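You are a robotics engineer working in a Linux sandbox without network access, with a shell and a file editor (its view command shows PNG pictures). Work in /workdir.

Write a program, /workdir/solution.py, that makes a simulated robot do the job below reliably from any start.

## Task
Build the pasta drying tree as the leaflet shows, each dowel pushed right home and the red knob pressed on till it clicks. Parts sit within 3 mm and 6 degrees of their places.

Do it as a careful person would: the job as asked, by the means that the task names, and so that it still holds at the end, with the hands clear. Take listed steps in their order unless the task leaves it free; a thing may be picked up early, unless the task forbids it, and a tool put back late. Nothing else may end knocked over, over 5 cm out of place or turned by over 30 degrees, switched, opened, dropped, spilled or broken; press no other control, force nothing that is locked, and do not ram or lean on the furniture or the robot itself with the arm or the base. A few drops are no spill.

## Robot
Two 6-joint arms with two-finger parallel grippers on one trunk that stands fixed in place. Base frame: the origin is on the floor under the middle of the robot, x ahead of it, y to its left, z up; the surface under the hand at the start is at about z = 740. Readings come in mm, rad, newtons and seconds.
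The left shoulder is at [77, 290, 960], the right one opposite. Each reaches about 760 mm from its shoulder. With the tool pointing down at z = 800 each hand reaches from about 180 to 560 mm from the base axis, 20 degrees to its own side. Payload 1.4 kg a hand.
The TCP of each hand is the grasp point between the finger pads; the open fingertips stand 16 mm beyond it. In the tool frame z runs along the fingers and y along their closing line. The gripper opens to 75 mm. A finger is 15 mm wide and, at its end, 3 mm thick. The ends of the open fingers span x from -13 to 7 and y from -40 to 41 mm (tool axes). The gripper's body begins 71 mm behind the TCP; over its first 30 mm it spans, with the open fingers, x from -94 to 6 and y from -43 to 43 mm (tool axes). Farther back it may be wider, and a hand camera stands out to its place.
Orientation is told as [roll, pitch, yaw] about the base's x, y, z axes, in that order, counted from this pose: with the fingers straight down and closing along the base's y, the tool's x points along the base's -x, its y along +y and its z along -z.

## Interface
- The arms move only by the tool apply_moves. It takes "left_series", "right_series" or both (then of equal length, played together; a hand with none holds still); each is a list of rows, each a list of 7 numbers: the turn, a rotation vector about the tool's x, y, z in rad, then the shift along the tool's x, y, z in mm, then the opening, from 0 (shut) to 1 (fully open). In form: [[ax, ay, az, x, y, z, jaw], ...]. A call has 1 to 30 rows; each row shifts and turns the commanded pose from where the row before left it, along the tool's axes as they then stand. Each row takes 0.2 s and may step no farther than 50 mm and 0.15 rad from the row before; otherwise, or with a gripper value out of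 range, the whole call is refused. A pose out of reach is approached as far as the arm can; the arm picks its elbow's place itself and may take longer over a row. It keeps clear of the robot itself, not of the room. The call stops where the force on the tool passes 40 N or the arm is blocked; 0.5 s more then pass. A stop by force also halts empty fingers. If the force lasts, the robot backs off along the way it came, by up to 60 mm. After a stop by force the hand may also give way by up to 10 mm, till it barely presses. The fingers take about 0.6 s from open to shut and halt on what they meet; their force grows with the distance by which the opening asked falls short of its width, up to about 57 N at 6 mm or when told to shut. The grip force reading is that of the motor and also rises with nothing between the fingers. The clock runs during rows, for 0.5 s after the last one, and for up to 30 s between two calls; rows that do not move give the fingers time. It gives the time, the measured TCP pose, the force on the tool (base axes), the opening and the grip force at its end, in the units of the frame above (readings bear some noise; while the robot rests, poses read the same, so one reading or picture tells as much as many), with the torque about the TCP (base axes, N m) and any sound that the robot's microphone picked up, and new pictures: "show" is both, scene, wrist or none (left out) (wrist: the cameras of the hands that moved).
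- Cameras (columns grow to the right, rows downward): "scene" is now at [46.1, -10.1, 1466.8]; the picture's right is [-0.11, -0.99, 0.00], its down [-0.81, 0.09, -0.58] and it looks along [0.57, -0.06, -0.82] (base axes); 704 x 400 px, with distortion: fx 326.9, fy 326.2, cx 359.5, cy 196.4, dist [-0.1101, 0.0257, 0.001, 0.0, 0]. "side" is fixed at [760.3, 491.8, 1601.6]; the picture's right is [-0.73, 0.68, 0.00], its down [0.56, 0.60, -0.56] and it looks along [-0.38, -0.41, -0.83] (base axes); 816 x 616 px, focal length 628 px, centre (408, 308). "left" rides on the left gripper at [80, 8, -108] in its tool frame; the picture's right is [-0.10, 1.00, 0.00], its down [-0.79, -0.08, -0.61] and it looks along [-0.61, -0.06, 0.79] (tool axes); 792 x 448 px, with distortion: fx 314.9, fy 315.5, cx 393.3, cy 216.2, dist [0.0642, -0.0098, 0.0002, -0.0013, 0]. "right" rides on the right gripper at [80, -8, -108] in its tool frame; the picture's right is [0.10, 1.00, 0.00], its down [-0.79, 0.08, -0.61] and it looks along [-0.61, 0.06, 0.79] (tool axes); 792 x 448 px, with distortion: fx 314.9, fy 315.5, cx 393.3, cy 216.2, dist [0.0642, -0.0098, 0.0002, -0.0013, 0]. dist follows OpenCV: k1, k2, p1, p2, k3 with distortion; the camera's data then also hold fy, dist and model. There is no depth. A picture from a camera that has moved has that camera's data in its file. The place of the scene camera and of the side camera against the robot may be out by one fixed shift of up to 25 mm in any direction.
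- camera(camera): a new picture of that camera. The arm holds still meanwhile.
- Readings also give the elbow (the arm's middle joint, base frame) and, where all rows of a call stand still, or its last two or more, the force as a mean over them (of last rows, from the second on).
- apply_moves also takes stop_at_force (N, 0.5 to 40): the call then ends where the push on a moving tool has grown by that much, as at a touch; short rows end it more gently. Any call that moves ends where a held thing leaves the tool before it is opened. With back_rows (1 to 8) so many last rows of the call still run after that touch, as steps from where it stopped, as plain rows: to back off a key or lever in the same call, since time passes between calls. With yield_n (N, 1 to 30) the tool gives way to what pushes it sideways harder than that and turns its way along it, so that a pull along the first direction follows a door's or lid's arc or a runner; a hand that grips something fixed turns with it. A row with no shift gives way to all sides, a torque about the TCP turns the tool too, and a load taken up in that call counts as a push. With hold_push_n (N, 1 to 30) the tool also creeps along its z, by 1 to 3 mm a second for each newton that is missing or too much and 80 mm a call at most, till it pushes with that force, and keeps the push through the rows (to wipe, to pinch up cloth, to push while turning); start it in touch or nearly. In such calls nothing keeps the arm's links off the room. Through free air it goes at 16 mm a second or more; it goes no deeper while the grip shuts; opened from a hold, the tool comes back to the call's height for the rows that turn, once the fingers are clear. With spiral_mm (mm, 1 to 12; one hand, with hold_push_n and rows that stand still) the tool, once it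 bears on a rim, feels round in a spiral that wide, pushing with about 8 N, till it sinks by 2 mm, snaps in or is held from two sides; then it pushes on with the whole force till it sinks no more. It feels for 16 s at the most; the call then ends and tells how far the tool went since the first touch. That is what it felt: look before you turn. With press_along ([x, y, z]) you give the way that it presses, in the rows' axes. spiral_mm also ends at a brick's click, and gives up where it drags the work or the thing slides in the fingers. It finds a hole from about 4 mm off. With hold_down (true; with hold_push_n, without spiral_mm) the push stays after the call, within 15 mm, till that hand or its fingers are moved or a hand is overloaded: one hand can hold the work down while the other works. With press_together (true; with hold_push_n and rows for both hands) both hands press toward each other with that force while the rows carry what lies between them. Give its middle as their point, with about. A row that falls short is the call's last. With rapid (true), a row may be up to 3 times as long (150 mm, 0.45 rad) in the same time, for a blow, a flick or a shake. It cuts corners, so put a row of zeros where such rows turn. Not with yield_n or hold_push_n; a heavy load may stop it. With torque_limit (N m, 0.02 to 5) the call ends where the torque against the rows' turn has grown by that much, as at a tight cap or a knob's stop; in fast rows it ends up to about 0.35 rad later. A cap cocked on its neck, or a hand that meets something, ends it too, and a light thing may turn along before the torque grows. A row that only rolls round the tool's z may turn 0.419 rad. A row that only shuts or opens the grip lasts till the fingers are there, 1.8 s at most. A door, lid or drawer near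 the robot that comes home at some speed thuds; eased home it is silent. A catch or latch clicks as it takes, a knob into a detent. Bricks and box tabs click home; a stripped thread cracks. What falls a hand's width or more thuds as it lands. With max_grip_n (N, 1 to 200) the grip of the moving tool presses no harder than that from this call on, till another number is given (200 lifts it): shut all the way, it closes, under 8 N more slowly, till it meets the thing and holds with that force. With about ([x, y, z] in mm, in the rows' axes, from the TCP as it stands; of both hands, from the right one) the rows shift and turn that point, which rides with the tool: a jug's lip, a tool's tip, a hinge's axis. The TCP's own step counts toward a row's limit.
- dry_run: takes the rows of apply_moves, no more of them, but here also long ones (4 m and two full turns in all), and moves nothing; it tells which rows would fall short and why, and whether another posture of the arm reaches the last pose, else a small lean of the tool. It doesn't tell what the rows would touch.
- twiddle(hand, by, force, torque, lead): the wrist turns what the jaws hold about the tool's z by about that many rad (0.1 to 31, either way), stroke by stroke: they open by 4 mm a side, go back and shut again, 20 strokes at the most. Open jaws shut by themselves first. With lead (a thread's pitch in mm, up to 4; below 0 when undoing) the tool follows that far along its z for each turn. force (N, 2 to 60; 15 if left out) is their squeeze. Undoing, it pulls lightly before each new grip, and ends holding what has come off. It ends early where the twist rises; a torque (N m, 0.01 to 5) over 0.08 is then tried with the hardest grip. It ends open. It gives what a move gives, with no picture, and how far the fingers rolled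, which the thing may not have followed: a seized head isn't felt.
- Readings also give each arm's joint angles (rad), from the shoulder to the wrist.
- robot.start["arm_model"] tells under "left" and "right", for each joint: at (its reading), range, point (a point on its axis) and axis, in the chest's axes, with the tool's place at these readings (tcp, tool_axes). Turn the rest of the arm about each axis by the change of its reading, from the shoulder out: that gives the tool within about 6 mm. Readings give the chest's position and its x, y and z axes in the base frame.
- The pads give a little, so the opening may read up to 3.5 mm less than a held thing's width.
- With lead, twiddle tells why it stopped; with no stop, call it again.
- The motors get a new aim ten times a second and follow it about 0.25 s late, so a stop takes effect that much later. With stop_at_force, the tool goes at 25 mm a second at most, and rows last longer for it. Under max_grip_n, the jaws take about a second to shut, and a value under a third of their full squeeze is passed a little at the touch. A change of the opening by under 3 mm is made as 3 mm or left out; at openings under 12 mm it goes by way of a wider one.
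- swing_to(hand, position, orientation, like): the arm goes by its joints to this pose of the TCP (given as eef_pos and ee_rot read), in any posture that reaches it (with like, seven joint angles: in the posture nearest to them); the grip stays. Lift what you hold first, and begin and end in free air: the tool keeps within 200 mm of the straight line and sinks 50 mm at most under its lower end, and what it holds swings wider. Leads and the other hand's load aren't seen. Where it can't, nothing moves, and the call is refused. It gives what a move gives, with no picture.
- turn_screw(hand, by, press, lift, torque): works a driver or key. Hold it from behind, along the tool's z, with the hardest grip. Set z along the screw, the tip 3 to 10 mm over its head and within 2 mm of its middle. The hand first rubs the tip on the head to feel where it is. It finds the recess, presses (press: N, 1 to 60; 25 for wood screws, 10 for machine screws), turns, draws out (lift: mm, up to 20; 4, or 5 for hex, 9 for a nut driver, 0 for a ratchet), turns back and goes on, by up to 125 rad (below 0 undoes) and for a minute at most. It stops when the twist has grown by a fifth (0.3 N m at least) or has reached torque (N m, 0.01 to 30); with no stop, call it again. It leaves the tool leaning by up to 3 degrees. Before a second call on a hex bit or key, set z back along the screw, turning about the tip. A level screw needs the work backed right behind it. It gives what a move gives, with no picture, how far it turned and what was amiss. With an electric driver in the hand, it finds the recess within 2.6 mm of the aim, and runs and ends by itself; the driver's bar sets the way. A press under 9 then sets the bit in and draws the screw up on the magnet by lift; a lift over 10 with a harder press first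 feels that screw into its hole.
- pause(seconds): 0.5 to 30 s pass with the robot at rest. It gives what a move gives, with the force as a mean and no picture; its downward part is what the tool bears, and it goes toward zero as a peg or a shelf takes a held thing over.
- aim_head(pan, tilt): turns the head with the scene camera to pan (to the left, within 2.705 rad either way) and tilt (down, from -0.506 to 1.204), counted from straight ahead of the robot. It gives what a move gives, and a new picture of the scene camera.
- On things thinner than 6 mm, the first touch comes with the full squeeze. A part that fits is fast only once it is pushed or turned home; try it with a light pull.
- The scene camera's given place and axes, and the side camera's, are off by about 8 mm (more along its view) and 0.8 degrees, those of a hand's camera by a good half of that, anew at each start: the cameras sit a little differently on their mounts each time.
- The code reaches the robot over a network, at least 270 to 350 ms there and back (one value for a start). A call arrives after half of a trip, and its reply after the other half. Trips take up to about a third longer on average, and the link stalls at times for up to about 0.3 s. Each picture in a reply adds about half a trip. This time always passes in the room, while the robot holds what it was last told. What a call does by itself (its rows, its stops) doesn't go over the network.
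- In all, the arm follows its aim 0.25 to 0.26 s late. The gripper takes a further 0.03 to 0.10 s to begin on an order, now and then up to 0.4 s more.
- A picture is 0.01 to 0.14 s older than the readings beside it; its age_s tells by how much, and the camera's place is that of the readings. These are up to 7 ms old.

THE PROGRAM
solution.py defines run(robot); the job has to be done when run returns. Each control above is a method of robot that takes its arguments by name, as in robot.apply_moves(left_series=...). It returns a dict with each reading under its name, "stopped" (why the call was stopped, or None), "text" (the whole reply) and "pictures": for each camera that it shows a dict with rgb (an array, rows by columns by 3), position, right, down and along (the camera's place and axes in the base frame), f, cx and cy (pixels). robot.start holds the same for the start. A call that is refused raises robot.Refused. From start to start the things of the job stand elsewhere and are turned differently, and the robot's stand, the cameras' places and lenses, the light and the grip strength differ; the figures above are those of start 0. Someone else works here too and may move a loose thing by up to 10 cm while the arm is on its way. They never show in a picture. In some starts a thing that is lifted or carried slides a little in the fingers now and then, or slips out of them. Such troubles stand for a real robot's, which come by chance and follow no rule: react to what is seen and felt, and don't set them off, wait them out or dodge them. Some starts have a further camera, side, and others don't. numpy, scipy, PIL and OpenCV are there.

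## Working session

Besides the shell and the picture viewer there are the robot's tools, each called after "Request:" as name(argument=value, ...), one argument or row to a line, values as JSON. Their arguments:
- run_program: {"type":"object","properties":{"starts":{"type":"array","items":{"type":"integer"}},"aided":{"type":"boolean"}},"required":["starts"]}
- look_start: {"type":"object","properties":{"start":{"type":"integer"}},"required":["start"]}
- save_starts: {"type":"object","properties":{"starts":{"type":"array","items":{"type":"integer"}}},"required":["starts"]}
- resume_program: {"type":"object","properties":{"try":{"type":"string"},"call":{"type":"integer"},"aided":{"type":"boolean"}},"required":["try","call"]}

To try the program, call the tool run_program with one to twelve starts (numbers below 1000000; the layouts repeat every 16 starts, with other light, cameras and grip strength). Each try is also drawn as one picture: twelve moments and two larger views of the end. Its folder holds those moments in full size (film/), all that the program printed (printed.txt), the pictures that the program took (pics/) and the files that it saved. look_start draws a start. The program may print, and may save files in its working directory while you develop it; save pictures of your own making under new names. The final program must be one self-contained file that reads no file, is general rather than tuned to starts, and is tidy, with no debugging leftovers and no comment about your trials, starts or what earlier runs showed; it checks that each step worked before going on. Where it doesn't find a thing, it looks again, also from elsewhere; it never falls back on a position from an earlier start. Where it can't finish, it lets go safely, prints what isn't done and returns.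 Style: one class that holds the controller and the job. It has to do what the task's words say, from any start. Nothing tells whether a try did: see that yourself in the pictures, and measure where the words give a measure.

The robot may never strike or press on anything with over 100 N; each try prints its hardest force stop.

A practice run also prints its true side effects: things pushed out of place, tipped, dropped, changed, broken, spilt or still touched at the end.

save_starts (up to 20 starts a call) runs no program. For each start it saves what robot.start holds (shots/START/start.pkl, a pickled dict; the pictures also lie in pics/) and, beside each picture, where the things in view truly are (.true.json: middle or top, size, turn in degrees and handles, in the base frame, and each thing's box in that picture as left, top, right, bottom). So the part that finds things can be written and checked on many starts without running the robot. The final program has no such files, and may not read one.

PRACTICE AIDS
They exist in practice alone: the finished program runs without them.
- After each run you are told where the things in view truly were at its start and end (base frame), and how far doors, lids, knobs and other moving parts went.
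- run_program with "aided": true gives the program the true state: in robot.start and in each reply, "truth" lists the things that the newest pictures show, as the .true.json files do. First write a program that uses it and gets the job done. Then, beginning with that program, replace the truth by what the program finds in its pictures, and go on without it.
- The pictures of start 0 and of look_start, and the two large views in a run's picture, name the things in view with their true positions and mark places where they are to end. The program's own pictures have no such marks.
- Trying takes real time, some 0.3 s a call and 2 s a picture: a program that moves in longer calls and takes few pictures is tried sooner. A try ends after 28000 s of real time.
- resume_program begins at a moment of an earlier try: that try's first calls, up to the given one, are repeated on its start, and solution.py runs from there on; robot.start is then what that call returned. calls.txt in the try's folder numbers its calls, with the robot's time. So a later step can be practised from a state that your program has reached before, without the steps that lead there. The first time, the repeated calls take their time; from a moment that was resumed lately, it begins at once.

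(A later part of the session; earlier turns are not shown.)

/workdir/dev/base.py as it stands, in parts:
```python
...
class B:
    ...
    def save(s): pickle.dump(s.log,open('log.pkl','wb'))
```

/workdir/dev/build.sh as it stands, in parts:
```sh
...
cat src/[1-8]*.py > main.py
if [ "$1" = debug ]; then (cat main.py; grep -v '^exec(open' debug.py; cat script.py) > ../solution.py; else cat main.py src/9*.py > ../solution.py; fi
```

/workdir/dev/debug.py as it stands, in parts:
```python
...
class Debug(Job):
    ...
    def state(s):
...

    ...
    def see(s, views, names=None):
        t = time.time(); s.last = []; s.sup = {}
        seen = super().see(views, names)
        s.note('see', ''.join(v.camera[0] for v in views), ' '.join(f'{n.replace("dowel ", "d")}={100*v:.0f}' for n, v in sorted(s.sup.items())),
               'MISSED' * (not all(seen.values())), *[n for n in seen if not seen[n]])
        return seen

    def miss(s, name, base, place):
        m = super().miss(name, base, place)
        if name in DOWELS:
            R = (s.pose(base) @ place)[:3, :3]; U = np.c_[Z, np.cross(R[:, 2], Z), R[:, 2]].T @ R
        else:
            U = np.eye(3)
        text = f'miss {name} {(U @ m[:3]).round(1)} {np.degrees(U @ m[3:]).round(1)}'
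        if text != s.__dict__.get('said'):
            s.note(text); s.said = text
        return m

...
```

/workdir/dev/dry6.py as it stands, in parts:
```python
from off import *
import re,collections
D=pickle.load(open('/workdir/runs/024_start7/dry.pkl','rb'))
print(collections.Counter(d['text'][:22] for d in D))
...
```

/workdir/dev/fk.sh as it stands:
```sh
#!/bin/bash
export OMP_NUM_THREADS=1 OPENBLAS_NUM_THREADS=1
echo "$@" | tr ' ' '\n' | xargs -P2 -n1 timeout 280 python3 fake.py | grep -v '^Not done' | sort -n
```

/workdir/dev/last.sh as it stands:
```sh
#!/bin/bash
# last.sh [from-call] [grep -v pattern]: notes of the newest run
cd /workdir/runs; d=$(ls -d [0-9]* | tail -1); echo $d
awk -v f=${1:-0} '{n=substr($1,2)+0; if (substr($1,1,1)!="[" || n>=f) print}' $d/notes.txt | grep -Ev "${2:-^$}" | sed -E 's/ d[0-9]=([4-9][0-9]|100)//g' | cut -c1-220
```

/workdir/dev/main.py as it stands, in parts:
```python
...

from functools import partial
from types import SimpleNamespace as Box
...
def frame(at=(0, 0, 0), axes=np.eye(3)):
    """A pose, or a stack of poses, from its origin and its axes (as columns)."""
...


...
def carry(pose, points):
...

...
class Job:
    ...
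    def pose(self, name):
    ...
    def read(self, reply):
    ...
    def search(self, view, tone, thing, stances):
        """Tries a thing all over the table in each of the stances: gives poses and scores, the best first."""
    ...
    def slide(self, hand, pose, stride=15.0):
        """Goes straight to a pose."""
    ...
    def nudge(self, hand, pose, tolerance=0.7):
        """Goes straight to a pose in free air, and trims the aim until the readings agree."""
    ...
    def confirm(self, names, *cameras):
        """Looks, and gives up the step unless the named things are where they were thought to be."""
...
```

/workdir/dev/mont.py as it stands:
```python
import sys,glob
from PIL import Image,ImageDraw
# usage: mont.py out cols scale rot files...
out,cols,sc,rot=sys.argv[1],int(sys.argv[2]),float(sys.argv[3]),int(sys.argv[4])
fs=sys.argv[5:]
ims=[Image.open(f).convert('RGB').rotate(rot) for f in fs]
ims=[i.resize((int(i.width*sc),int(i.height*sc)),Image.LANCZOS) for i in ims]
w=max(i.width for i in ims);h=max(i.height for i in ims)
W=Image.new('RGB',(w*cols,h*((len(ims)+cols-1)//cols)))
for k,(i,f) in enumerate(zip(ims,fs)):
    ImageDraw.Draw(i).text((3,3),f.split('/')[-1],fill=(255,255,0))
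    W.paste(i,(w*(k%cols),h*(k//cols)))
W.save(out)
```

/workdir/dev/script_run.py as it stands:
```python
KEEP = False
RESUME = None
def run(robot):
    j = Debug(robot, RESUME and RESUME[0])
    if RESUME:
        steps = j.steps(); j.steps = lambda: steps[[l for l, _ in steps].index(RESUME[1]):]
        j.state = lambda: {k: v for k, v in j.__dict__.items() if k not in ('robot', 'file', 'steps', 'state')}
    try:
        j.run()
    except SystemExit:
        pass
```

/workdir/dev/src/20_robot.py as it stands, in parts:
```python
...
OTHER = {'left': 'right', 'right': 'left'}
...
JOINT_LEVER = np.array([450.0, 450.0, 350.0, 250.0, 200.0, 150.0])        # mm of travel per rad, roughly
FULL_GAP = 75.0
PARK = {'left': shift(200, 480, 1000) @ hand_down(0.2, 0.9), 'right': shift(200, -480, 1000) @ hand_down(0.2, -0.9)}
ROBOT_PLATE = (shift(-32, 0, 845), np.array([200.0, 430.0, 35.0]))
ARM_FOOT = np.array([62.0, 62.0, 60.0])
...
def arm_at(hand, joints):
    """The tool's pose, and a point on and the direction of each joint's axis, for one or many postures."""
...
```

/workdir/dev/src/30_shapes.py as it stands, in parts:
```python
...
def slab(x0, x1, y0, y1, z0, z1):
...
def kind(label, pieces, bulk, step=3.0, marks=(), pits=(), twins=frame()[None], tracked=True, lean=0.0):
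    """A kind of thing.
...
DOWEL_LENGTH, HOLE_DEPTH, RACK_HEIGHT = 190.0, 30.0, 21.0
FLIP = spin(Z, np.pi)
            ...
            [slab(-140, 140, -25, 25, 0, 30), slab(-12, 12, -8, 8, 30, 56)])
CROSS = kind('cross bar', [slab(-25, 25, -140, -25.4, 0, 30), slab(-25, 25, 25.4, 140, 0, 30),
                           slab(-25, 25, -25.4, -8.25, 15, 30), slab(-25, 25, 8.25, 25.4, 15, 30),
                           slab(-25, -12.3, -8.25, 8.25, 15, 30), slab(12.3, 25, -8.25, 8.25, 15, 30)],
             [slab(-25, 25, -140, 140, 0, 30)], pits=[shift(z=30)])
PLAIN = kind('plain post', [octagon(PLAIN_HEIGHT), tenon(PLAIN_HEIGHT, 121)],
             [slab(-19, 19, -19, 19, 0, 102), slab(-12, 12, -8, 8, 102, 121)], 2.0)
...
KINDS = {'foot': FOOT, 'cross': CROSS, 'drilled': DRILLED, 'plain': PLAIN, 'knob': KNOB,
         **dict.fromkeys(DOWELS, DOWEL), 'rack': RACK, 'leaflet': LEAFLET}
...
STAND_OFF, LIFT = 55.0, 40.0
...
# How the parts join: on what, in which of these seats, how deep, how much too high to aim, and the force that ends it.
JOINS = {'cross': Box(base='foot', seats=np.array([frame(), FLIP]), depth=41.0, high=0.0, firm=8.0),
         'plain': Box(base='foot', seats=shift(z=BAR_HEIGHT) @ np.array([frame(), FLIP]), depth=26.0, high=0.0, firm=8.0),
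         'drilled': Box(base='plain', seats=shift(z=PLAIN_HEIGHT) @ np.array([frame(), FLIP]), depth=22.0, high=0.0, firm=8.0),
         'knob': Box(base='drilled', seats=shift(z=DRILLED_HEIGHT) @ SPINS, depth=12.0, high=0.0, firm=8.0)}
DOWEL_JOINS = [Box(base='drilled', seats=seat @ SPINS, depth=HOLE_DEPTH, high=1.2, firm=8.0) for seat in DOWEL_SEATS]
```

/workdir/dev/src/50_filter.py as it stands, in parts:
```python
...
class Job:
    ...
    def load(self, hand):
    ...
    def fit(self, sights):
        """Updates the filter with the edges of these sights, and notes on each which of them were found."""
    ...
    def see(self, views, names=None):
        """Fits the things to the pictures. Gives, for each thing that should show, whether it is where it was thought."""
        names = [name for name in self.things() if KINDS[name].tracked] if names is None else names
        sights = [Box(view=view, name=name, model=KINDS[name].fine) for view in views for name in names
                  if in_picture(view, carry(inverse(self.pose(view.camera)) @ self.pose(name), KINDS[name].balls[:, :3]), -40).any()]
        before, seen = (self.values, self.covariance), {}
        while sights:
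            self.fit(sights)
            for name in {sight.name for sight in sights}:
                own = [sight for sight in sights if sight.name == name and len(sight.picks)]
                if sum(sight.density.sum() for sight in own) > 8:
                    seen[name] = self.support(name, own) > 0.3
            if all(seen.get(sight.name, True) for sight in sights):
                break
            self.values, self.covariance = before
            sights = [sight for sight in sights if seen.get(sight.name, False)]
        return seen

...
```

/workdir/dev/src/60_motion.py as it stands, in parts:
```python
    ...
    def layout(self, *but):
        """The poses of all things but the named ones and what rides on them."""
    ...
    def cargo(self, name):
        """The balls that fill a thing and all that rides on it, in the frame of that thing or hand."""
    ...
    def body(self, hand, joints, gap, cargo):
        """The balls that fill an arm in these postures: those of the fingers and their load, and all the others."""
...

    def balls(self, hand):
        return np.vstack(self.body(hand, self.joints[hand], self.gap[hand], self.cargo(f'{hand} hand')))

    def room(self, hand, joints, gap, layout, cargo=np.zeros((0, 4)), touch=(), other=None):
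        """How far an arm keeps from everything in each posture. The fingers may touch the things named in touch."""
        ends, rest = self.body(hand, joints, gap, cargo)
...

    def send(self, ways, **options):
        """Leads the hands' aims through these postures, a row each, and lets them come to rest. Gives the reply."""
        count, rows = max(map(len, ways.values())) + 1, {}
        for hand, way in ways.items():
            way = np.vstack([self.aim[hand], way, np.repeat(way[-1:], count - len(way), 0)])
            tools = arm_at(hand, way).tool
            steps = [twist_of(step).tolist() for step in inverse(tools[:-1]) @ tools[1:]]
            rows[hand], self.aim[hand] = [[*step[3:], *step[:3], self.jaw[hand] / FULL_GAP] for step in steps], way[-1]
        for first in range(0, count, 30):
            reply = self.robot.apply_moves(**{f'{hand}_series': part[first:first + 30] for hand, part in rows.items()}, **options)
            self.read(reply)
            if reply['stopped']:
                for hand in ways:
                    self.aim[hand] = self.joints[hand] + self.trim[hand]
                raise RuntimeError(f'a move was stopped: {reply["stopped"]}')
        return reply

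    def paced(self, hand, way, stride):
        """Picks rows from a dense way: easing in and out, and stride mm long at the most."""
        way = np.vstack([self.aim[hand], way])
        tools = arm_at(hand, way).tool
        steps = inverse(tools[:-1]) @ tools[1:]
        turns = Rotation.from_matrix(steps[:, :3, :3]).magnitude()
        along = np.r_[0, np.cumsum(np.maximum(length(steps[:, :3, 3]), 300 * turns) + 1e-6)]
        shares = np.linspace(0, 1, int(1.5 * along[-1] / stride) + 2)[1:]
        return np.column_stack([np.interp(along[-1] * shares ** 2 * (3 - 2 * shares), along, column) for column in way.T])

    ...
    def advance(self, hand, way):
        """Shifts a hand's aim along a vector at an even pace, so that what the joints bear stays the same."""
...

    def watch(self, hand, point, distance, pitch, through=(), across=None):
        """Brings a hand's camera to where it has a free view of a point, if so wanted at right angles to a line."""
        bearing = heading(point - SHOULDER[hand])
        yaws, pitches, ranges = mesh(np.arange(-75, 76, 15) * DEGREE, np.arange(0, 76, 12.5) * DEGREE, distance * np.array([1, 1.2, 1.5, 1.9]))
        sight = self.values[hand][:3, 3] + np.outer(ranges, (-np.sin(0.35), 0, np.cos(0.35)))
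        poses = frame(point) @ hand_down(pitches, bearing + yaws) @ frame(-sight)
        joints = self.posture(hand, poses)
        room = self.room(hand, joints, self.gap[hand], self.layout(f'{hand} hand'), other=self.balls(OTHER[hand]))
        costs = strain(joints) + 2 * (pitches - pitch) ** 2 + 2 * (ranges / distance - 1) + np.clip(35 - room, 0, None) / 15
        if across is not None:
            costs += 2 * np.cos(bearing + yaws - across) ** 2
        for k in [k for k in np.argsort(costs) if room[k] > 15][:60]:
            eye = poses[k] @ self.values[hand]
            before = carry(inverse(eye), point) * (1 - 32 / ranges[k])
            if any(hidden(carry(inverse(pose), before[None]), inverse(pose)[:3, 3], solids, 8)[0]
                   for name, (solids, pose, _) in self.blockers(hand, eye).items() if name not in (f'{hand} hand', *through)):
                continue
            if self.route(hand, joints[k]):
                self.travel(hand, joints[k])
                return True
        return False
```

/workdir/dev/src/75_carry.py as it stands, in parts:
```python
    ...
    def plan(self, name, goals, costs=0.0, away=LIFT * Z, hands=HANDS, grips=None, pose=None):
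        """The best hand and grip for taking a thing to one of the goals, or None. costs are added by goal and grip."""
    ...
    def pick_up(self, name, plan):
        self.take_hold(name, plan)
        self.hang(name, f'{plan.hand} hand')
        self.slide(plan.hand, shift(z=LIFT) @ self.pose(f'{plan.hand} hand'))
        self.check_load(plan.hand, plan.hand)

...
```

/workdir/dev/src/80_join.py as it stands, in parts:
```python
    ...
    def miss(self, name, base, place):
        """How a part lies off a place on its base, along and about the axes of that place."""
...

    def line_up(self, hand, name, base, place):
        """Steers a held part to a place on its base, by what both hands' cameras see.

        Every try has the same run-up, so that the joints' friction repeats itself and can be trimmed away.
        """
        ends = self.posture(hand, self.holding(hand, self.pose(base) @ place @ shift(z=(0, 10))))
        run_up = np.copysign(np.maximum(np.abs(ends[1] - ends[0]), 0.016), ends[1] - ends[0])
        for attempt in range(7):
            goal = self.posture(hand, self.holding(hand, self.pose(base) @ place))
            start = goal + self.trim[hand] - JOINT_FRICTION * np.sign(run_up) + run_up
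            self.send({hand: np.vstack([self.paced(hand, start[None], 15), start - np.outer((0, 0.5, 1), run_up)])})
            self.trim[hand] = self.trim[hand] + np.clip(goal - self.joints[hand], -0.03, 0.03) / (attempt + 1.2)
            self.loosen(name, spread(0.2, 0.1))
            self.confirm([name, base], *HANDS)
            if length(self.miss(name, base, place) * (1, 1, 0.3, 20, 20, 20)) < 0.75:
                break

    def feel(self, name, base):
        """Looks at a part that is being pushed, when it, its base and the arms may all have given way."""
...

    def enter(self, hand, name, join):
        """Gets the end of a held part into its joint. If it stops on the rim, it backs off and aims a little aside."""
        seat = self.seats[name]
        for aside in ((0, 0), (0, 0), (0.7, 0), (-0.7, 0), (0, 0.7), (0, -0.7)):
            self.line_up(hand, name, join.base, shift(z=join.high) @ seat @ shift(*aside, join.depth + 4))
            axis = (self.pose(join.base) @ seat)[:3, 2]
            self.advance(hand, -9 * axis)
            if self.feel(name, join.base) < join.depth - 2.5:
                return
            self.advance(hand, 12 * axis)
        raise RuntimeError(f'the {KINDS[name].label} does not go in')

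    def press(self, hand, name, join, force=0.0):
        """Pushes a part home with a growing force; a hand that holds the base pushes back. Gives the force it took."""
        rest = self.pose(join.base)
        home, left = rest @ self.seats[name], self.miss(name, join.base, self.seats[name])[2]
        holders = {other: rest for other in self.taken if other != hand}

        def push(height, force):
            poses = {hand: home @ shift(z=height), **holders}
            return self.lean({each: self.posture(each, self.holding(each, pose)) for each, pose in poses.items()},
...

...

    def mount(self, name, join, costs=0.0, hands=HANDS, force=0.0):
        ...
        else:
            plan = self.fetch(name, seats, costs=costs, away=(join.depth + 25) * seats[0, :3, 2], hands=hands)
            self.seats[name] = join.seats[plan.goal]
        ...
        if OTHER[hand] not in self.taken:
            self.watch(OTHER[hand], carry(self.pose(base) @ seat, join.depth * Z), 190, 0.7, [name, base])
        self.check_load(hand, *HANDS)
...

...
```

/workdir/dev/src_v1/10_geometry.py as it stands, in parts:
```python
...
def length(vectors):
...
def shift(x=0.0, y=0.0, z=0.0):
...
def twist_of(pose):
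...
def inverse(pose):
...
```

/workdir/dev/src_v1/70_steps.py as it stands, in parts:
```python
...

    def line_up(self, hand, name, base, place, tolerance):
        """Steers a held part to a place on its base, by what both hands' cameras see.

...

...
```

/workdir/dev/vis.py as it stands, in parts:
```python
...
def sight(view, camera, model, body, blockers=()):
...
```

```bash
cd /workdir/dev; cp script_run.py script.py; python3 - <<'E'
import re
def sub(path, old, new, count=1):
    s=open(path).read(); assert old in s,(path,old[:60]); open(path,'w').write(s.replace(old,new,count))
sub('src/10_geometry.py','from functools import partial','import re\nfrom functools import partial')
sub('src/20_robot.py',"FULL_GAP = 75.0\n","FULL_GAP = 75.0\nARM_GUARD = 26.0                                                          # the robot keeps its arms this far apart\n")
m='src/60_motion.py'
sub(m,'''    def balls(self, hand):
        return np.vstack(self.body(hand, self.joints[hand], self.gap[hand], self.cargo(f'{hand} hand')))
''','''    def balls(self, hand):
        """The room that an arm claims from the other one."""
        ends, rest = self.body(hand, self.joints[hand], self.gap[hand], self.cargo(f'{hand} hand'))
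        return np.vstack([ends, rest + (0, 0, 0, ARM_GUARD)])
''')
s=open(m).read()
a=s.index('    def send('); b=s.index('    def paced(')
s=s[:a]+'''    def send(self, ways):
        """Leads the hands' aims through these postures, a row each, and lets them come to rest. Gives the reply."""
        count = max(map(len, ways.values())) + 1
        ways = {hand: np.vstack([self.aim[hand], way, np.repeat(way[-1:], count - len(way), 0)]) for hand, way in ways.items()}
        for first in range(0, count, 30):
            parts, series = {hand: way[first:first + 31] for hand, way in ways.items()}, {}
            for hand, part in parts.items():
                tools = arm_at(hand, part).tool
                steps = [twist_of(step).tolist() for step in inverse(tools[:-1]) @ tools[1:]]
                series[f'{hand}_series'] = [[*step[3:], *step[:3], self.jaw[hand] / FULL_GAP] for step in steps]
            reply = self.robot.apply_moves(**series)
            self.read(reply)
            short = re.search(r'out of reach.*?row (\\d+)', reply['text'])
            for hand, part in parts.items():
                row = int(short[1]) if short else len(part) + 1
                self.aim[hand] = self.joints[hand] if reply['stopped'] else part[min(row, len(part)) - 1:row + 1].mean(0)
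            if reply['stopped'] or short:
                raise RuntimeError(reply['stopped'] or 'the robot cut a move short')
        return reply

'''+s[b:]
s=s.replace('''    def watch(self, hand, point, distance, pitch, through=(), across=None):
        """Brings a hand's camera to where it has a free view of a point, if so wanted at right angles to a line."""''',
'''    def watch(self, hand, point, distance, pitch, through=(), drop=0.0):
        """Brings a hand's camera to where it has a free view of a point, and leaves the other arm room to sink by drop."""''')
s=s.replace('''        room = self.room(hand, joints, self.gap[hand], self.layout(f'{hand} hand'), other=self.balls(OTHER[hand]))
''','''        other = np.vstack([self.balls(OTHER[hand]) + (0, 0, -share * drop, 10) for share in (0, 1)])
        room = self.room(hand, joints, self.gap[hand], self.layout(f'{hand} hand'), other=other)
''')
s=s.replace('''        if across is not None:
            costs += 2 * np.cos(bearing + yaws - across) ** 2
''','')
open(m,'w').write(s)

j='src/80_join.py'
sub(j,"def line_up(self, hand, name, base, place):","def line_up(self, hand, name, base, place, tolerance):")
sub(j,"if length(self.miss(name, base, place) * (1, 1, 0.3, 20, 20, 20)) < 0.75:","if length(self.miss(name, base, place) * (1, 1, 0.15, 20, 20, 20)) < tolerance * (1 + attempt / 10):")
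s=open(j).read()
a=s.index('    def enter('); b=s.index('    def press(')
s=s[:a]+'''    def enter(self, hand, name, join):
        """Gets the end of a held part into its joint. If it stops on the rim, it backs off and aims a little aside."""
        seat = self.seats[name]
        for aside in ((0, 0), (0, 0), (0.7, 0), (-0.7, 0), (0, 0.7), (0, -0.7)):
            self.line_up(hand, name, join.base, shift(z=join.high) @ seat @ shift(*aside, join.depth + 6), join.play)
            axis = (self.pose(join.base) @ seat)[:3, 2]
            way = self.miss(name, join.base, seat)[2] - join.depth + 6
            for step in (way, 6):
                self.advance(hand, -step * axis)
                if self.feel(name, join.base) < join.depth - 3:
                    return
            self.advance(hand, (way + 10) * axis)
        raise RuntimeError(f'the {KINDS[name].label} does not go in')

'''+s[b:]
s=s.replace("190, 0.7, [name, base])","190, 0.7, [name, base], join.depth + 40)")
open(j,'w').write(s)
h='src/30_shapes.py'
s=open(h).read()
s=s.replace("depth=41.0, high=0.0,","depth=41.0, play=1.2, high=0.0,").replace("depth=26.0, high=0.0,","depth=26.0, play=1.1, high=0.0,").replace("depth=22.0, high=0.0,","depth=22.0, play=1.1, high=0.0,").replace("depth=12.0, high=0.0,","depth=12.0, play=0.8, high=0.0,").replace("depth=HOLE_DEPTH, high=1.2,","depth=HOLE_DEPTH, play=0.9, high=1.2,")
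open(h,'w').write(s)
E
./build.sh debug; ./fk.sh 0 1 2 3 | cut -c1-330
```

```text
0 [400. -60.] 6s foot:lp6c1.0 cross:lp20c2.1 plain:rp8c0.4 drilled:rp32c1.2 Tp60 Tp68 Tp68 d1:lp40@128c4.6 Tp68 d2:lp40@138c4.7 Tp68 d3:lp40@138c4.7 Tp68 d4:lp40@138c4.7 Tp68 d5:lp45@139c4.6 Tp68 d6:lp45@139c4.6 Tp68 d7:lp45@139c4.5 Tp68 d8:lp50@139c4.5 knob:rp30c0.2
1 [400. -60.] 7s foot:lp6c0.2 cross:rp0c1.7 plain:rp8c0.5 drilled:rp24c0.3 Tp60 Tp68 d1:lp35@128c5.2 Tp68 d2:lp35@128c5.0 Tp68 d3:lp35@138c4.9 Tp68 d4:lp35@138c4.9 Tp68 d5:lp40@138c4.8 Tp68 d6:lp40@138c4.8 Tp68 d7:lp45@129c4.8 Tp68 d8:lp45@119c5.5 knob:rp30c0.1
2 [400. -60.] 7s knob:rp20c1.3 foot:lp14c0.4 cross:rp0c2.0 plain:rp16c0.3 drilled:rp24c0.2 Tp68 Tp68 d1:lp25@137c8.4 Tp68 d2:lp25@127c5.7 Tp68 d3:lp30@128c5.6 Tp68 d4:lp35@128c5.5 Tp68 d5:lp35@128c5.5 Tp68 d6:lp40@128c5.4 Tp68 d7:lp40@128c5.5 Tp68 d8:lp45@119c5.4 knob:rp30c0.1
3 [430. -60.] 13s knob:rp20c0.2 foot:rp22c1.0 cross:rp10c2.1 plain:rp8c0.4 drilled:rp24c0.2 Tp68 Tp68 d1:lp45@139c4.4 Tp68 d2:lp50@129c4.4 Tp68 d3:lp40@138c4.5 Tp68 d4:lp50@139c4.4 Tp68 d5:lp45@119c7.6 Tp68 d6:lp40@138c8.3 Tp68 d7:lp50@119c8.1 Tp68 d8:lp25@137c10.6 knob:rp35c0.2
```

Request:
run_program(
  starts=[1],
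  aided=true,
)

```text
start 1: the program ran to its end; ended at 104 s after 51 calls; force stops 0; side effects: dt cross is still touched; picture: runs/027_start1/film.png
truly, at the start (base frame, mm): pegged foot bar middle [466.0, 67.0, 768.0], turned -33.0 degrees; cross bar middle [467.0, -266.0, 755.0], turned -76.0 degrees; plain post middle [271.0, -322.0, 800.0], turned 74.0 degrees; drilled post middle [354.0, -466.0, 828.0], turned 68.0 degrees; dowel middle [291.0, 371.0, 761.0], turned -91.0 degrees; dowel middle [331.0, 371.0, 761.0], turned -91.0 degrees; dowel middle [371.0, 370.0, 761.0], turned -91.0 degrees; dowel middle [411.0, 370.0, 761.0], turned -91.0 degrees; dowel middle [451.0, 369.0, 761.0], turned -91.0 degrees; dowel middle [491.0, 369.0, 761.0], turned -91.0 degrees; dowel middle [531.0, 368.0, 761.0], turned -91.0 degrees; dowel middle [571.0, 368.0, 761.0], turned -91.0 degrees; top knob middle [452.0, -373.0, 758.0], turned 156.0 degrees; dowel rest middle [431.0, 370.0, 751.0], turned -91.0 degrees
truly, at the end (base frame, mm): pegged foot bar middle [400.0, -57.0, 768.0], turned 1.0 degrees; cross bar middle [394.0, -61.0, 805.0], turned 1.0 degrees; plain post middle [271.0, -322.0, 800.0], turned 74.0 degrees; drilled post middle [354.0, -466.0, 828.0], turned 68.0 degrees; dowel middle [291.0, 371.0, 761.0], turned -91.0 degrees; dowel middle [331.0, 371.0, 761.0], turned -91.0 degrees; dowel middle [371.0, 370.0, 761.0], turned -91.0 degrees; dowel middle [411.0, 370.0, 761.0], turned -91.0 degrees; dowel middle [451.0, 369.0, 761.0], turned -91.0 degrees; dowel middle [491.0, 369.0, 761.0], turned -91.0 degrees; dowel middle [531.0, 368.0, 761.0], turned -91.0 degrees; dowel middle [571.0, 368.0, 761.0], turned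 -91.0 degrees; top knob middle [452.0, -373.0, 758.0], turned 156.0 degrees; dowel rest middle [431.0, 370.0, 751.0], turned -91.0 degrees; leaflet middle [746.0, 248.0, 873.0], turned -90.0 degrees
py", line 1573, in add_part
    self.mount(name, JOINS[name], costs)
    ~~~~~~~~~~^^^^^^^^^^^^^^^^^^^^^^^^^^
  File "solution.py", line 1460, in mount
    self.check_load(hand, *HANDS)
    ~~~~~~~~~~~~~~~^^^^^^^^^^^^^^
  File "solution.py", line 1272, in check_load
    self.confirm([name], *cameras)
    ~~~~~~~~~~~~^^^^^^^^^^^^^^^^^^
  File "solution.py", line 1196, in confirm
    raise RuntimeError(f'the {KINDS[name].label} is not where it was')
RuntimeError: the cross bar is not where it was
```

```bash
cd /workdir/dev; ./last.sh 20 '^ |Trace' | tail -20; cd ../runs/027_start1; ls fit_005*; python3 ../../dev/mont.py /tmp/m.png 2 0.55 0 $(ls fit_0051* | head -4)
```

```text
027_start1
[21 44s] gap 15.8
[23 47s] see l cross=70 foot=86 knob=74 
[25 50s] see l cross=82 foot=84 
[33 62s] see l cross=63 foot=86 knob=13 MISSED knob
[33 62s] DONE the foot bar True 44s real
[33 62s] STEP the cross bar
[33 62s] CHECKPOINT the cross bar
[37 76s] see r cross=79 foot=45 knob=28 MISSED knob
[37 76s] GRIP cross right p0 [  0. -46.  23.] cost 1.7
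[39 79s] see r cross=100 foot=56 
[41 82s] see r cross=54 foot=60 
[44 87s] gap 49.7
[46 89s] see r cross=42 foot=38 
[51 102s] see lr cross=18 drilled=84 foot=97 plain=46 MISSED cross
[51 102s] see lr cross=24 drilled=87 foot=97 plain=46 MISSED cross
RuntimeError: the cross bar is not where it was

fit_0051_left1.jpg
fit_0051_left2.jpg
fit_0051_left3.jpg
fit_0051_left4.jpg
fit_0051_right1.jpg
fit_0051_right2.jpg
fit_0051_right3.jpg
fit_0051_right4.jpg
```

View /tmp/m.png

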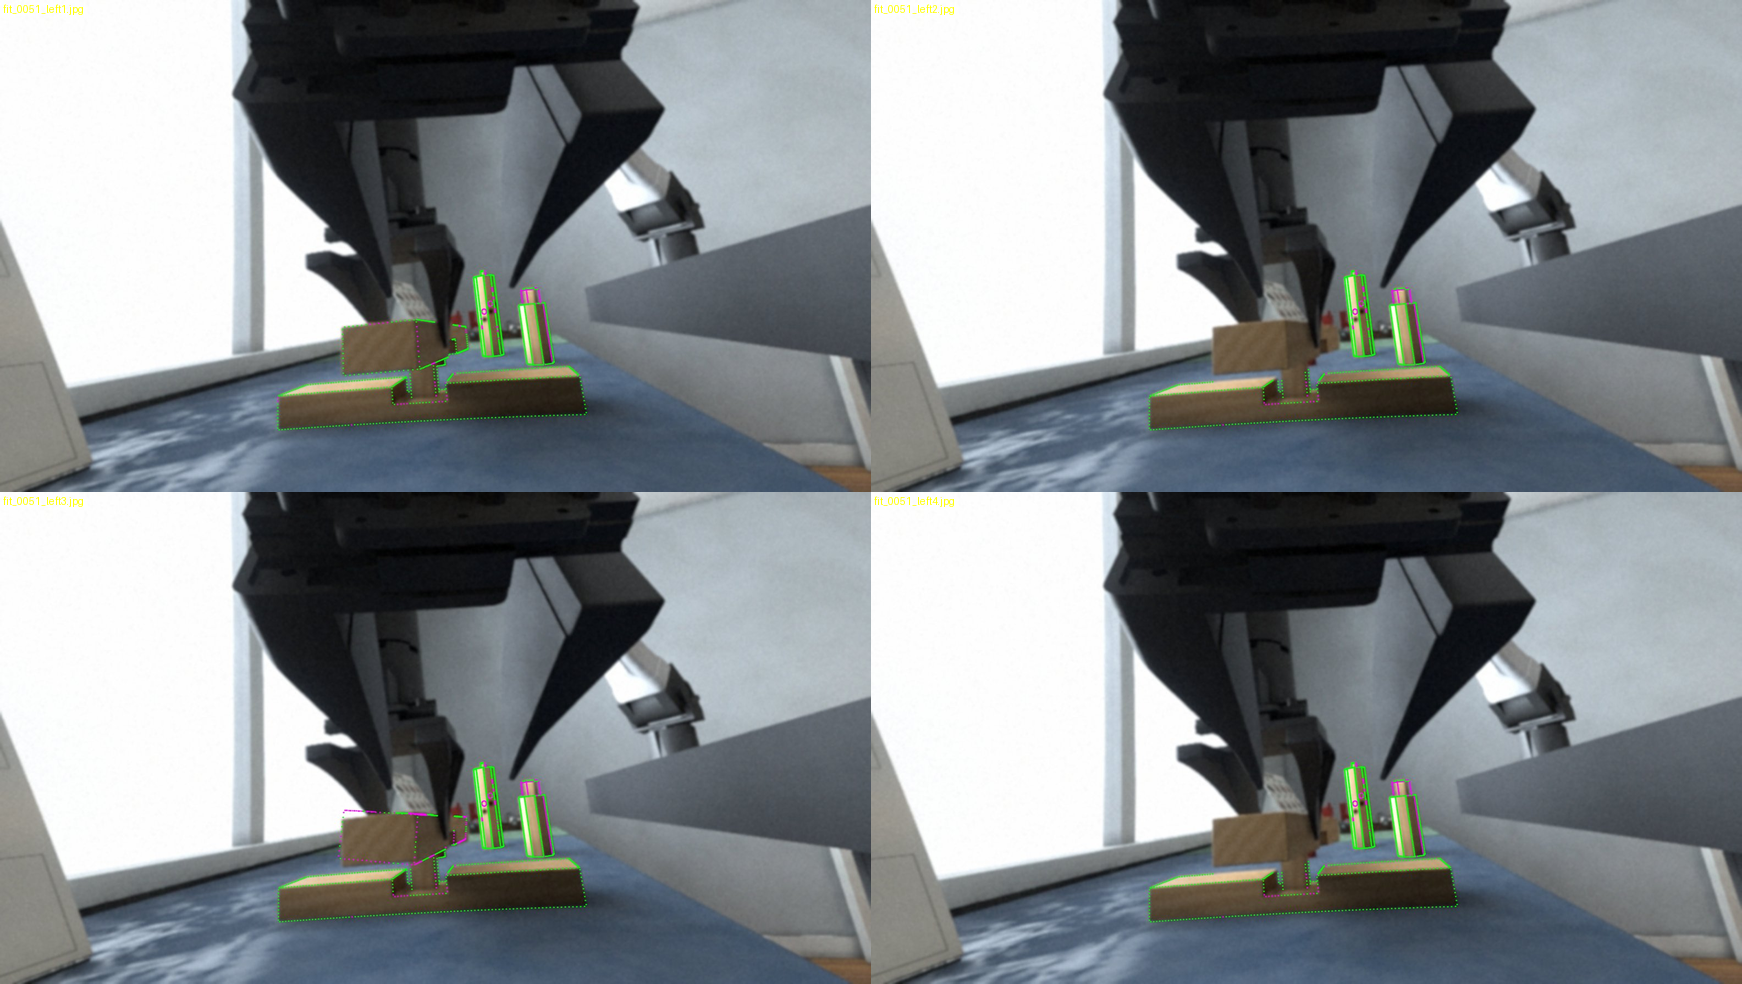

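```bash
cd /workdir/runs/027_start1; python3 ../../dev/mont.py /tmp/m.png 2 0.55 0 fit_0039_right1.jpg fit_0041_right1.jpg fit_0046_right1.jpg fit_0051_right1.jpg; grep -A12 "^\[3[79] " ../025_start1/notes.txt | head -12 | cut -c1-150
```

```text
[37 73s] see r cross=85 foot=54 knob=34 
[37 73s] GRIP cross right p0 [  0. -46.  23.] cost 1.7
[39 76s] see r cross=67 foot=29 MISSED foot
[41 79s] see r cross=60 foot=53 
[46 87s] gap 49.7
[48 89s] see r cross=34 foot=54 
[54 102s] see lr cross=93 drilled=62 foot=94 knob=94 plain=71 
[54 102s] miss cross [ 3.1  1.  53.7] [-0.6 -1.   0.1]
[57 106s] see lr cross=69 drilled=60 foot=93 knob=92 plain=68 
[57 106s] miss cross [ 1.3 -1.5 -4.9] [-0.4 -0.5  0.2]
[60 110s] see lr cross=72 drilled=60 foot=42 knob=87 plain=70 
[60 110s] miss cross [ 0.3 -1.3 -4.9] [-0.5 -0.3 -0.1]
```

View /tmp/m.png

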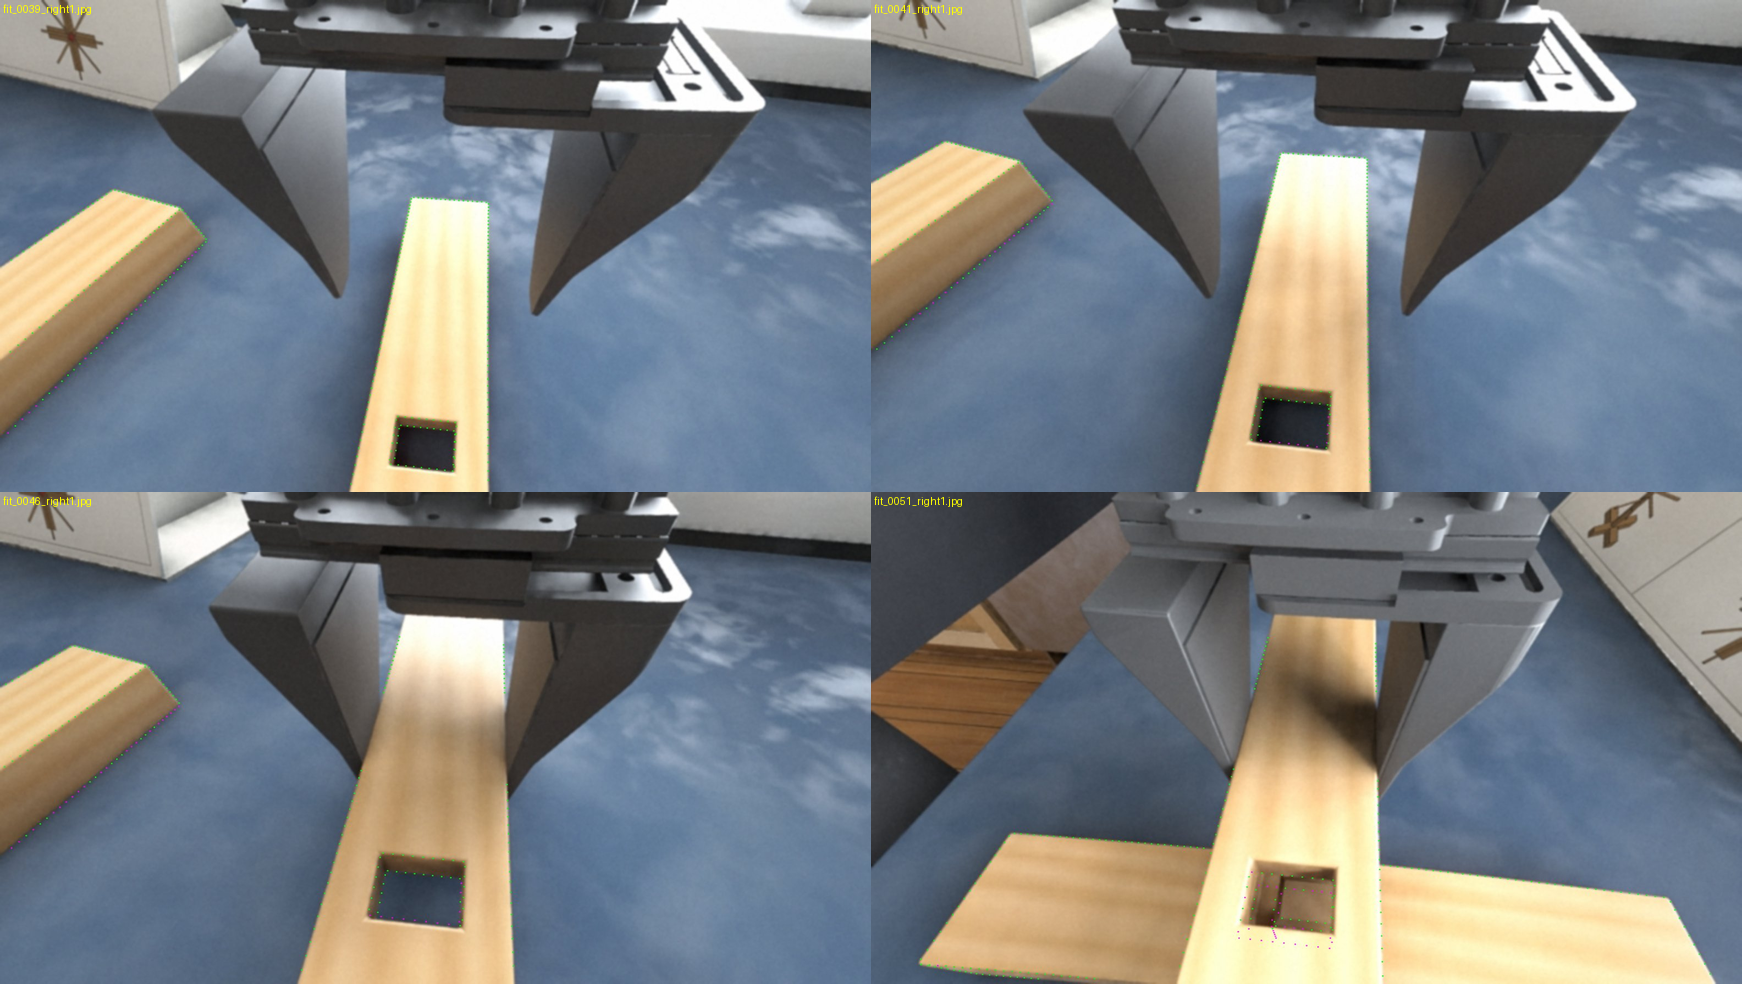

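```bash
cd /workdir/runs/027_start1; python3 - <<'E'
from PIL import Image
W=Image.new('RGB',(1600,1000))
for k,(f,b) in enumerate([('fit_0039_right1.jpg',(650,720,890,870)),('fit_0041_right1.jpg',(650,680,890,830)),('fit_0046_right1.jpg',(640,640,896,800)),('fit_0051_right1.jpg',(630,660,918,840))]):
    W.paste(Image.open(f).crop(b).resize((800,500),Image.LANCZOS),(800*(k%2),500*(k//2)))
W.save('/tmp/m.png')
E
```

```text
(no output)
```

View /tmp/m.png

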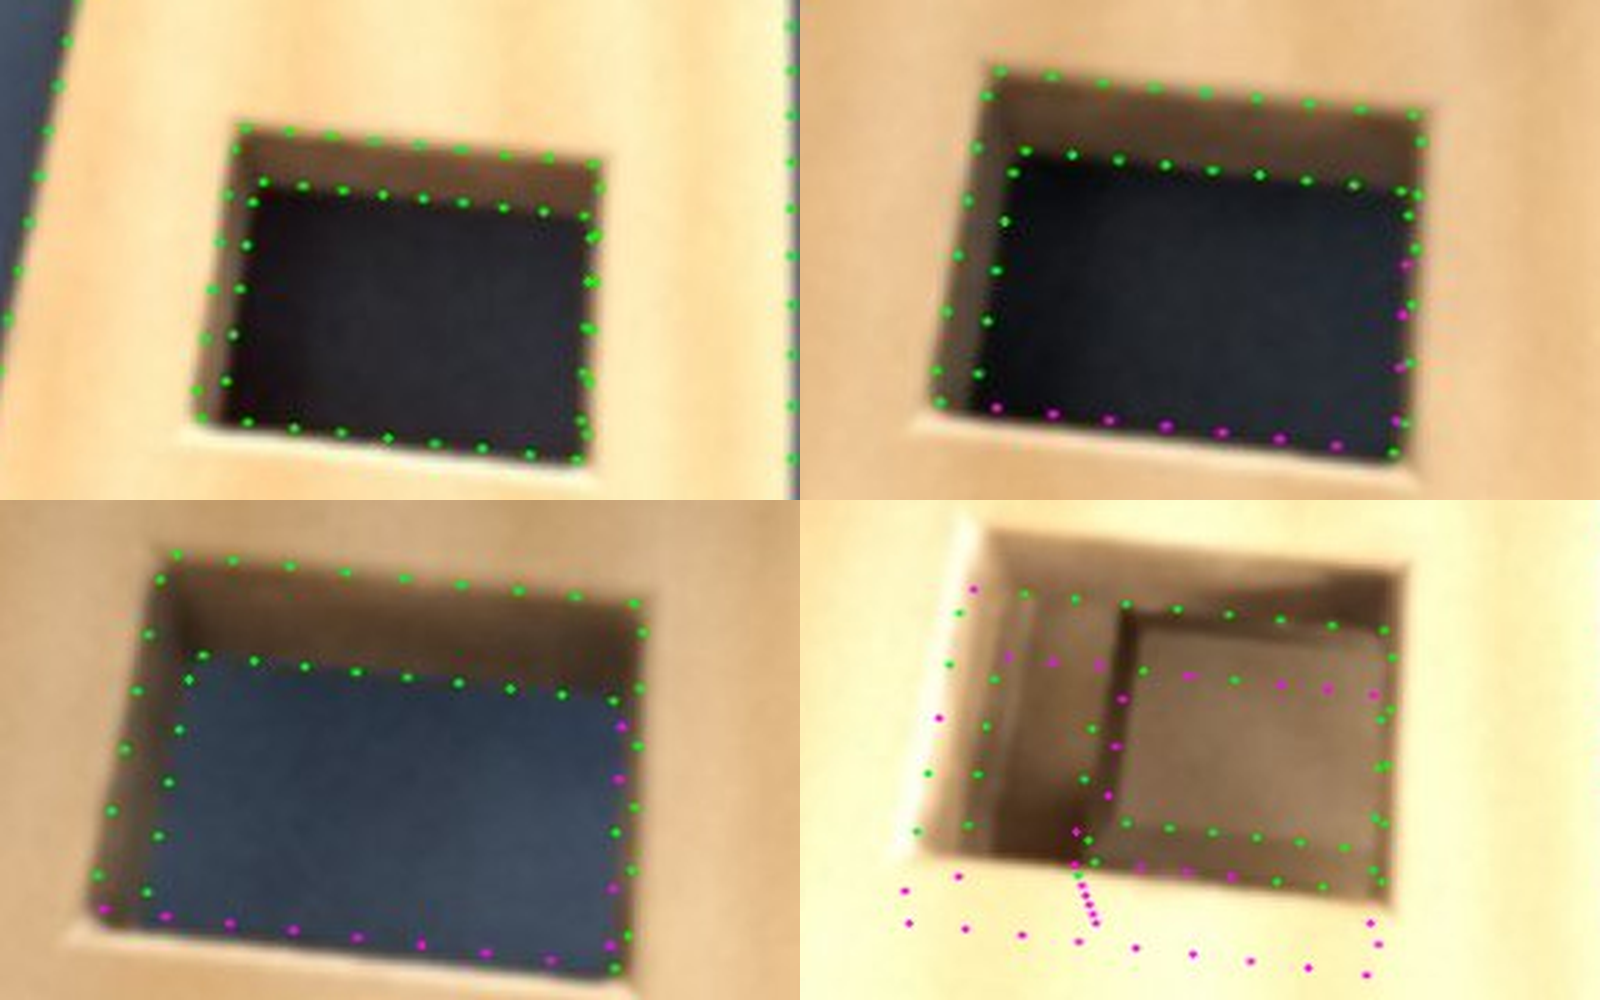

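```bash
cd /workdir/dev; cat > ed.py <<'E'
def sub(path, old, new, count=1):
    path='/workdir/dev/'+path
    s=open(path).read(); assert old in s,(path,old[:70]); open(path,'w').write(s.replace(old,new,count))
def between(path, a, b, new):
    path='/workdir/dev/'+path
    s=open(path).read(); i=s.index(a); j=s.index(b,i) if b else len(s); open(path,'w').write(s[:i]+new+s[j:])
E
python3 - <<'E'
from ed import *
sub('src/50_filter.py','''            self.fit(sights)
            for name in {sight''','''            for in_own_hand in (True, False):
                group = [sight for sight in sights if (sight.name in self.load(sight.view.camera)) == in_own_hand]
                if group:
                    self.fit(group)
            for name in {sight''')
between('src/30_shapes.py',"CROSS = kind(","PLAIN = kind(",'''CROSS = kind('cross bar', [carry(turn, piece) for turn in (frame(), FLIP) for piece in (
                 slab(-25, 25, 25.4, 140, 0, 30),
                 np.vstack([slab(-25, 25, 8.25, 25.4, 15, 29), slab(-25, 25, 9.25, 25.4, 30, 30)]),
                 np.vstack([slab(12.3, 25, -9.25, 9.25, 15, 29), slab(13.3, 25, -9.25, 9.25, 30, 30)]))],
             [slab(-25, 25, -140, 140, 0, 30)], pits=[shift(z=30)])
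''')
sub('src/75_carry.py',"self.slide(plan.hand, shift(z=LIFT) @ self.pose(f'{plan.hand} hand'))","self.nudge(plan.hand, shift(z=LIFT) @ self.pose(f'{plan.hand} hand'), 5.0)")
s=open('src/80_join.py').read().replace("join.depth + 25","join.depth + 35").replace("join.depth + 40","join.depth + 45"); open('src/80_join.py','w').write(s)
sub('debug.py','''        seen = super().see(views, names)
''','''        before = pickle.dumps(s.state())
        seen = super().see(views, names)
        if any(not seen.get(n, True) for n in s.__dict__.get('wanted', [])):
            pickle.dump(dict(state=before, views=views, names=names), open(f'see_{s.base + s.robot.calls:04d}_{len(s.fits)}.pkl', 'wb'))
''')
sub('debug.py','''    def miss(s,''','''    def confirm(s, names, *cameras):
        s.wanted = names
        super().confirm(names, *cameras)

    def miss(s,''')
E
./build.sh debug; python3 - <<'E'
import sys; sys.path.insert(0,'/workdir/dev')
from off import *
p=CROSS.fine.points; q=p[(np.abs(p[:,0])<24)&(np.abs(p[:,1])<24)]
print(len(p),np.unique(np.round(np.abs(q),1),axis=0).tolist())
E
```

```text
624 [[0.0, 8.2, 15.0], [0.0, 8.2, 29.0], [0.0, 9.2, 30.0], [2.9, 8.2, 15.0], [2.9, 8.2, 29.0], [2.9, 9.2, 30.0], [5.9, 8.2, 15.0], [5.9, 8.2, 29.0], [5.9, 9.2, 30.0], [8.8, 8.2, 15.0], [8.8, 8.2, 29.0], [8.8, 9.2, 30.0], [11.8, 8.2, 15.0], [11.8, 8.2, 29.0], [11.8, 9.2, 30.0], [12.3, 1.5, 15.0], [12.3, 1.5, 29.0], [12.3, 4.6, 15.0], [12.3, 4.6, 29.0], [12.3, 7.7, 15.0], [12.3, 7.7, 29.0], [13.3, 1.5, 30.0], [13.3, 4.6, 30.0], [13.3, 7.7, 30.0]]
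```

Request:
run_program(
  starts=[1],
  aided=true,
)

```text
start 1: the program ran to its end; ended at 228 s after 134 calls; force stops 0; side effects: none; picture: runs/028_start1/film.png
truly, at the start (base frame, mm): pegged foot bar middle [466.0, 67.0, 768.0], turned -33.0 degrees; cross bar middle [467.0, -266.0, 755.0], turned -76.0 degrees; plain post middle [271.0, -322.0, 800.0], turned 74.0 degrees; drilled post middle [354.0, -466.0, 828.0], turned 68.0 degrees; dowel middle [291.0, 371.0, 761.0], turned -91.0 degrees; dowel middle [331.0, 371.0, 761.0], turned -91.0 degrees; dowel middle [371.0, 370.0, 761.0], turned -91.0 degrees; dowel middle [411.0, 370.0, 761.0], turned -91.0 degrees; dowel middle [451.0, 369.0, 761.0], turned -91.0 degrees; dowel middle [491.0, 369.0, 761.0], turned -91.0 degrees; dowel middle [531.0, 368.0, 761.0], turned -91.0 degrees; dowel middle [571.0, 368.0, 761.0], turned -91.0 degrees; top knob middle [452.0, -373.0, 758.0], turned 156.0 degrees; dowel rest middle [431.0, 370.0, 751.0], turned -91.0 degrees
truly, at the end (base frame, mm): pegged foot bar middle [398.0, -55.0, 768.0], turned 1.0 degrees; cross bar middle [397.0, -55.0, 755.0], turned 1.0 degrees; plain post middle [398.0, -55.0, 830.0], turned -179.0 degrees; drilled post middle [354.0, -466.0, 828.0], turned 68.0 degrees; dowel middle [291.0, 371.0, 761.0], turned -91.0 degrees; dowel middle [331.0, 371.0, 761.0], turned -91.0 degrees; dowel middle [371.0, 370.0, 761.0], turned -91.0 degrees; dowel middle [411.0, 370.0, 761.0], turned -91.0 degrees; dowel middle [451.0, 369.0, 761.0], turned -91.0 degrees; dowel middle [491.0, 369.0, 761.0], turned -91.0 degrees; dowel middle [531.0, 368.0, 761.0], turned -91.0 degrees; dowel middle [571.0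, 368.0, 761.0], turned -91.0 degrees; top knob middle [452.0, -373.0, 758.0], turned 156.0 degrees; dowel rest middle [431.0, 370.0, 751.0], turned -91.0 degrees
ion.py", line 1183, in make_sure
    self.inspect(name)
    ~~~~~~~~~~~~^^^^^^
  File "solution.py", line 1168, in inspect
    self.find_turn(name, [view])
    ~~~~~~~~~~~~~~^^^^^^^^^^^^^^
  File "solution.py", line 827, in find_turn
    thing, angles = KINDS[name], np.arange(0, 360 if KINDS[name].pits else 180, 4) * DEGREE
                                                     ^^^^^^^^^^^^^^^^
ValueError: The truth value of an array with more than one element is ambiguous. Use a.any() or a.all()
```

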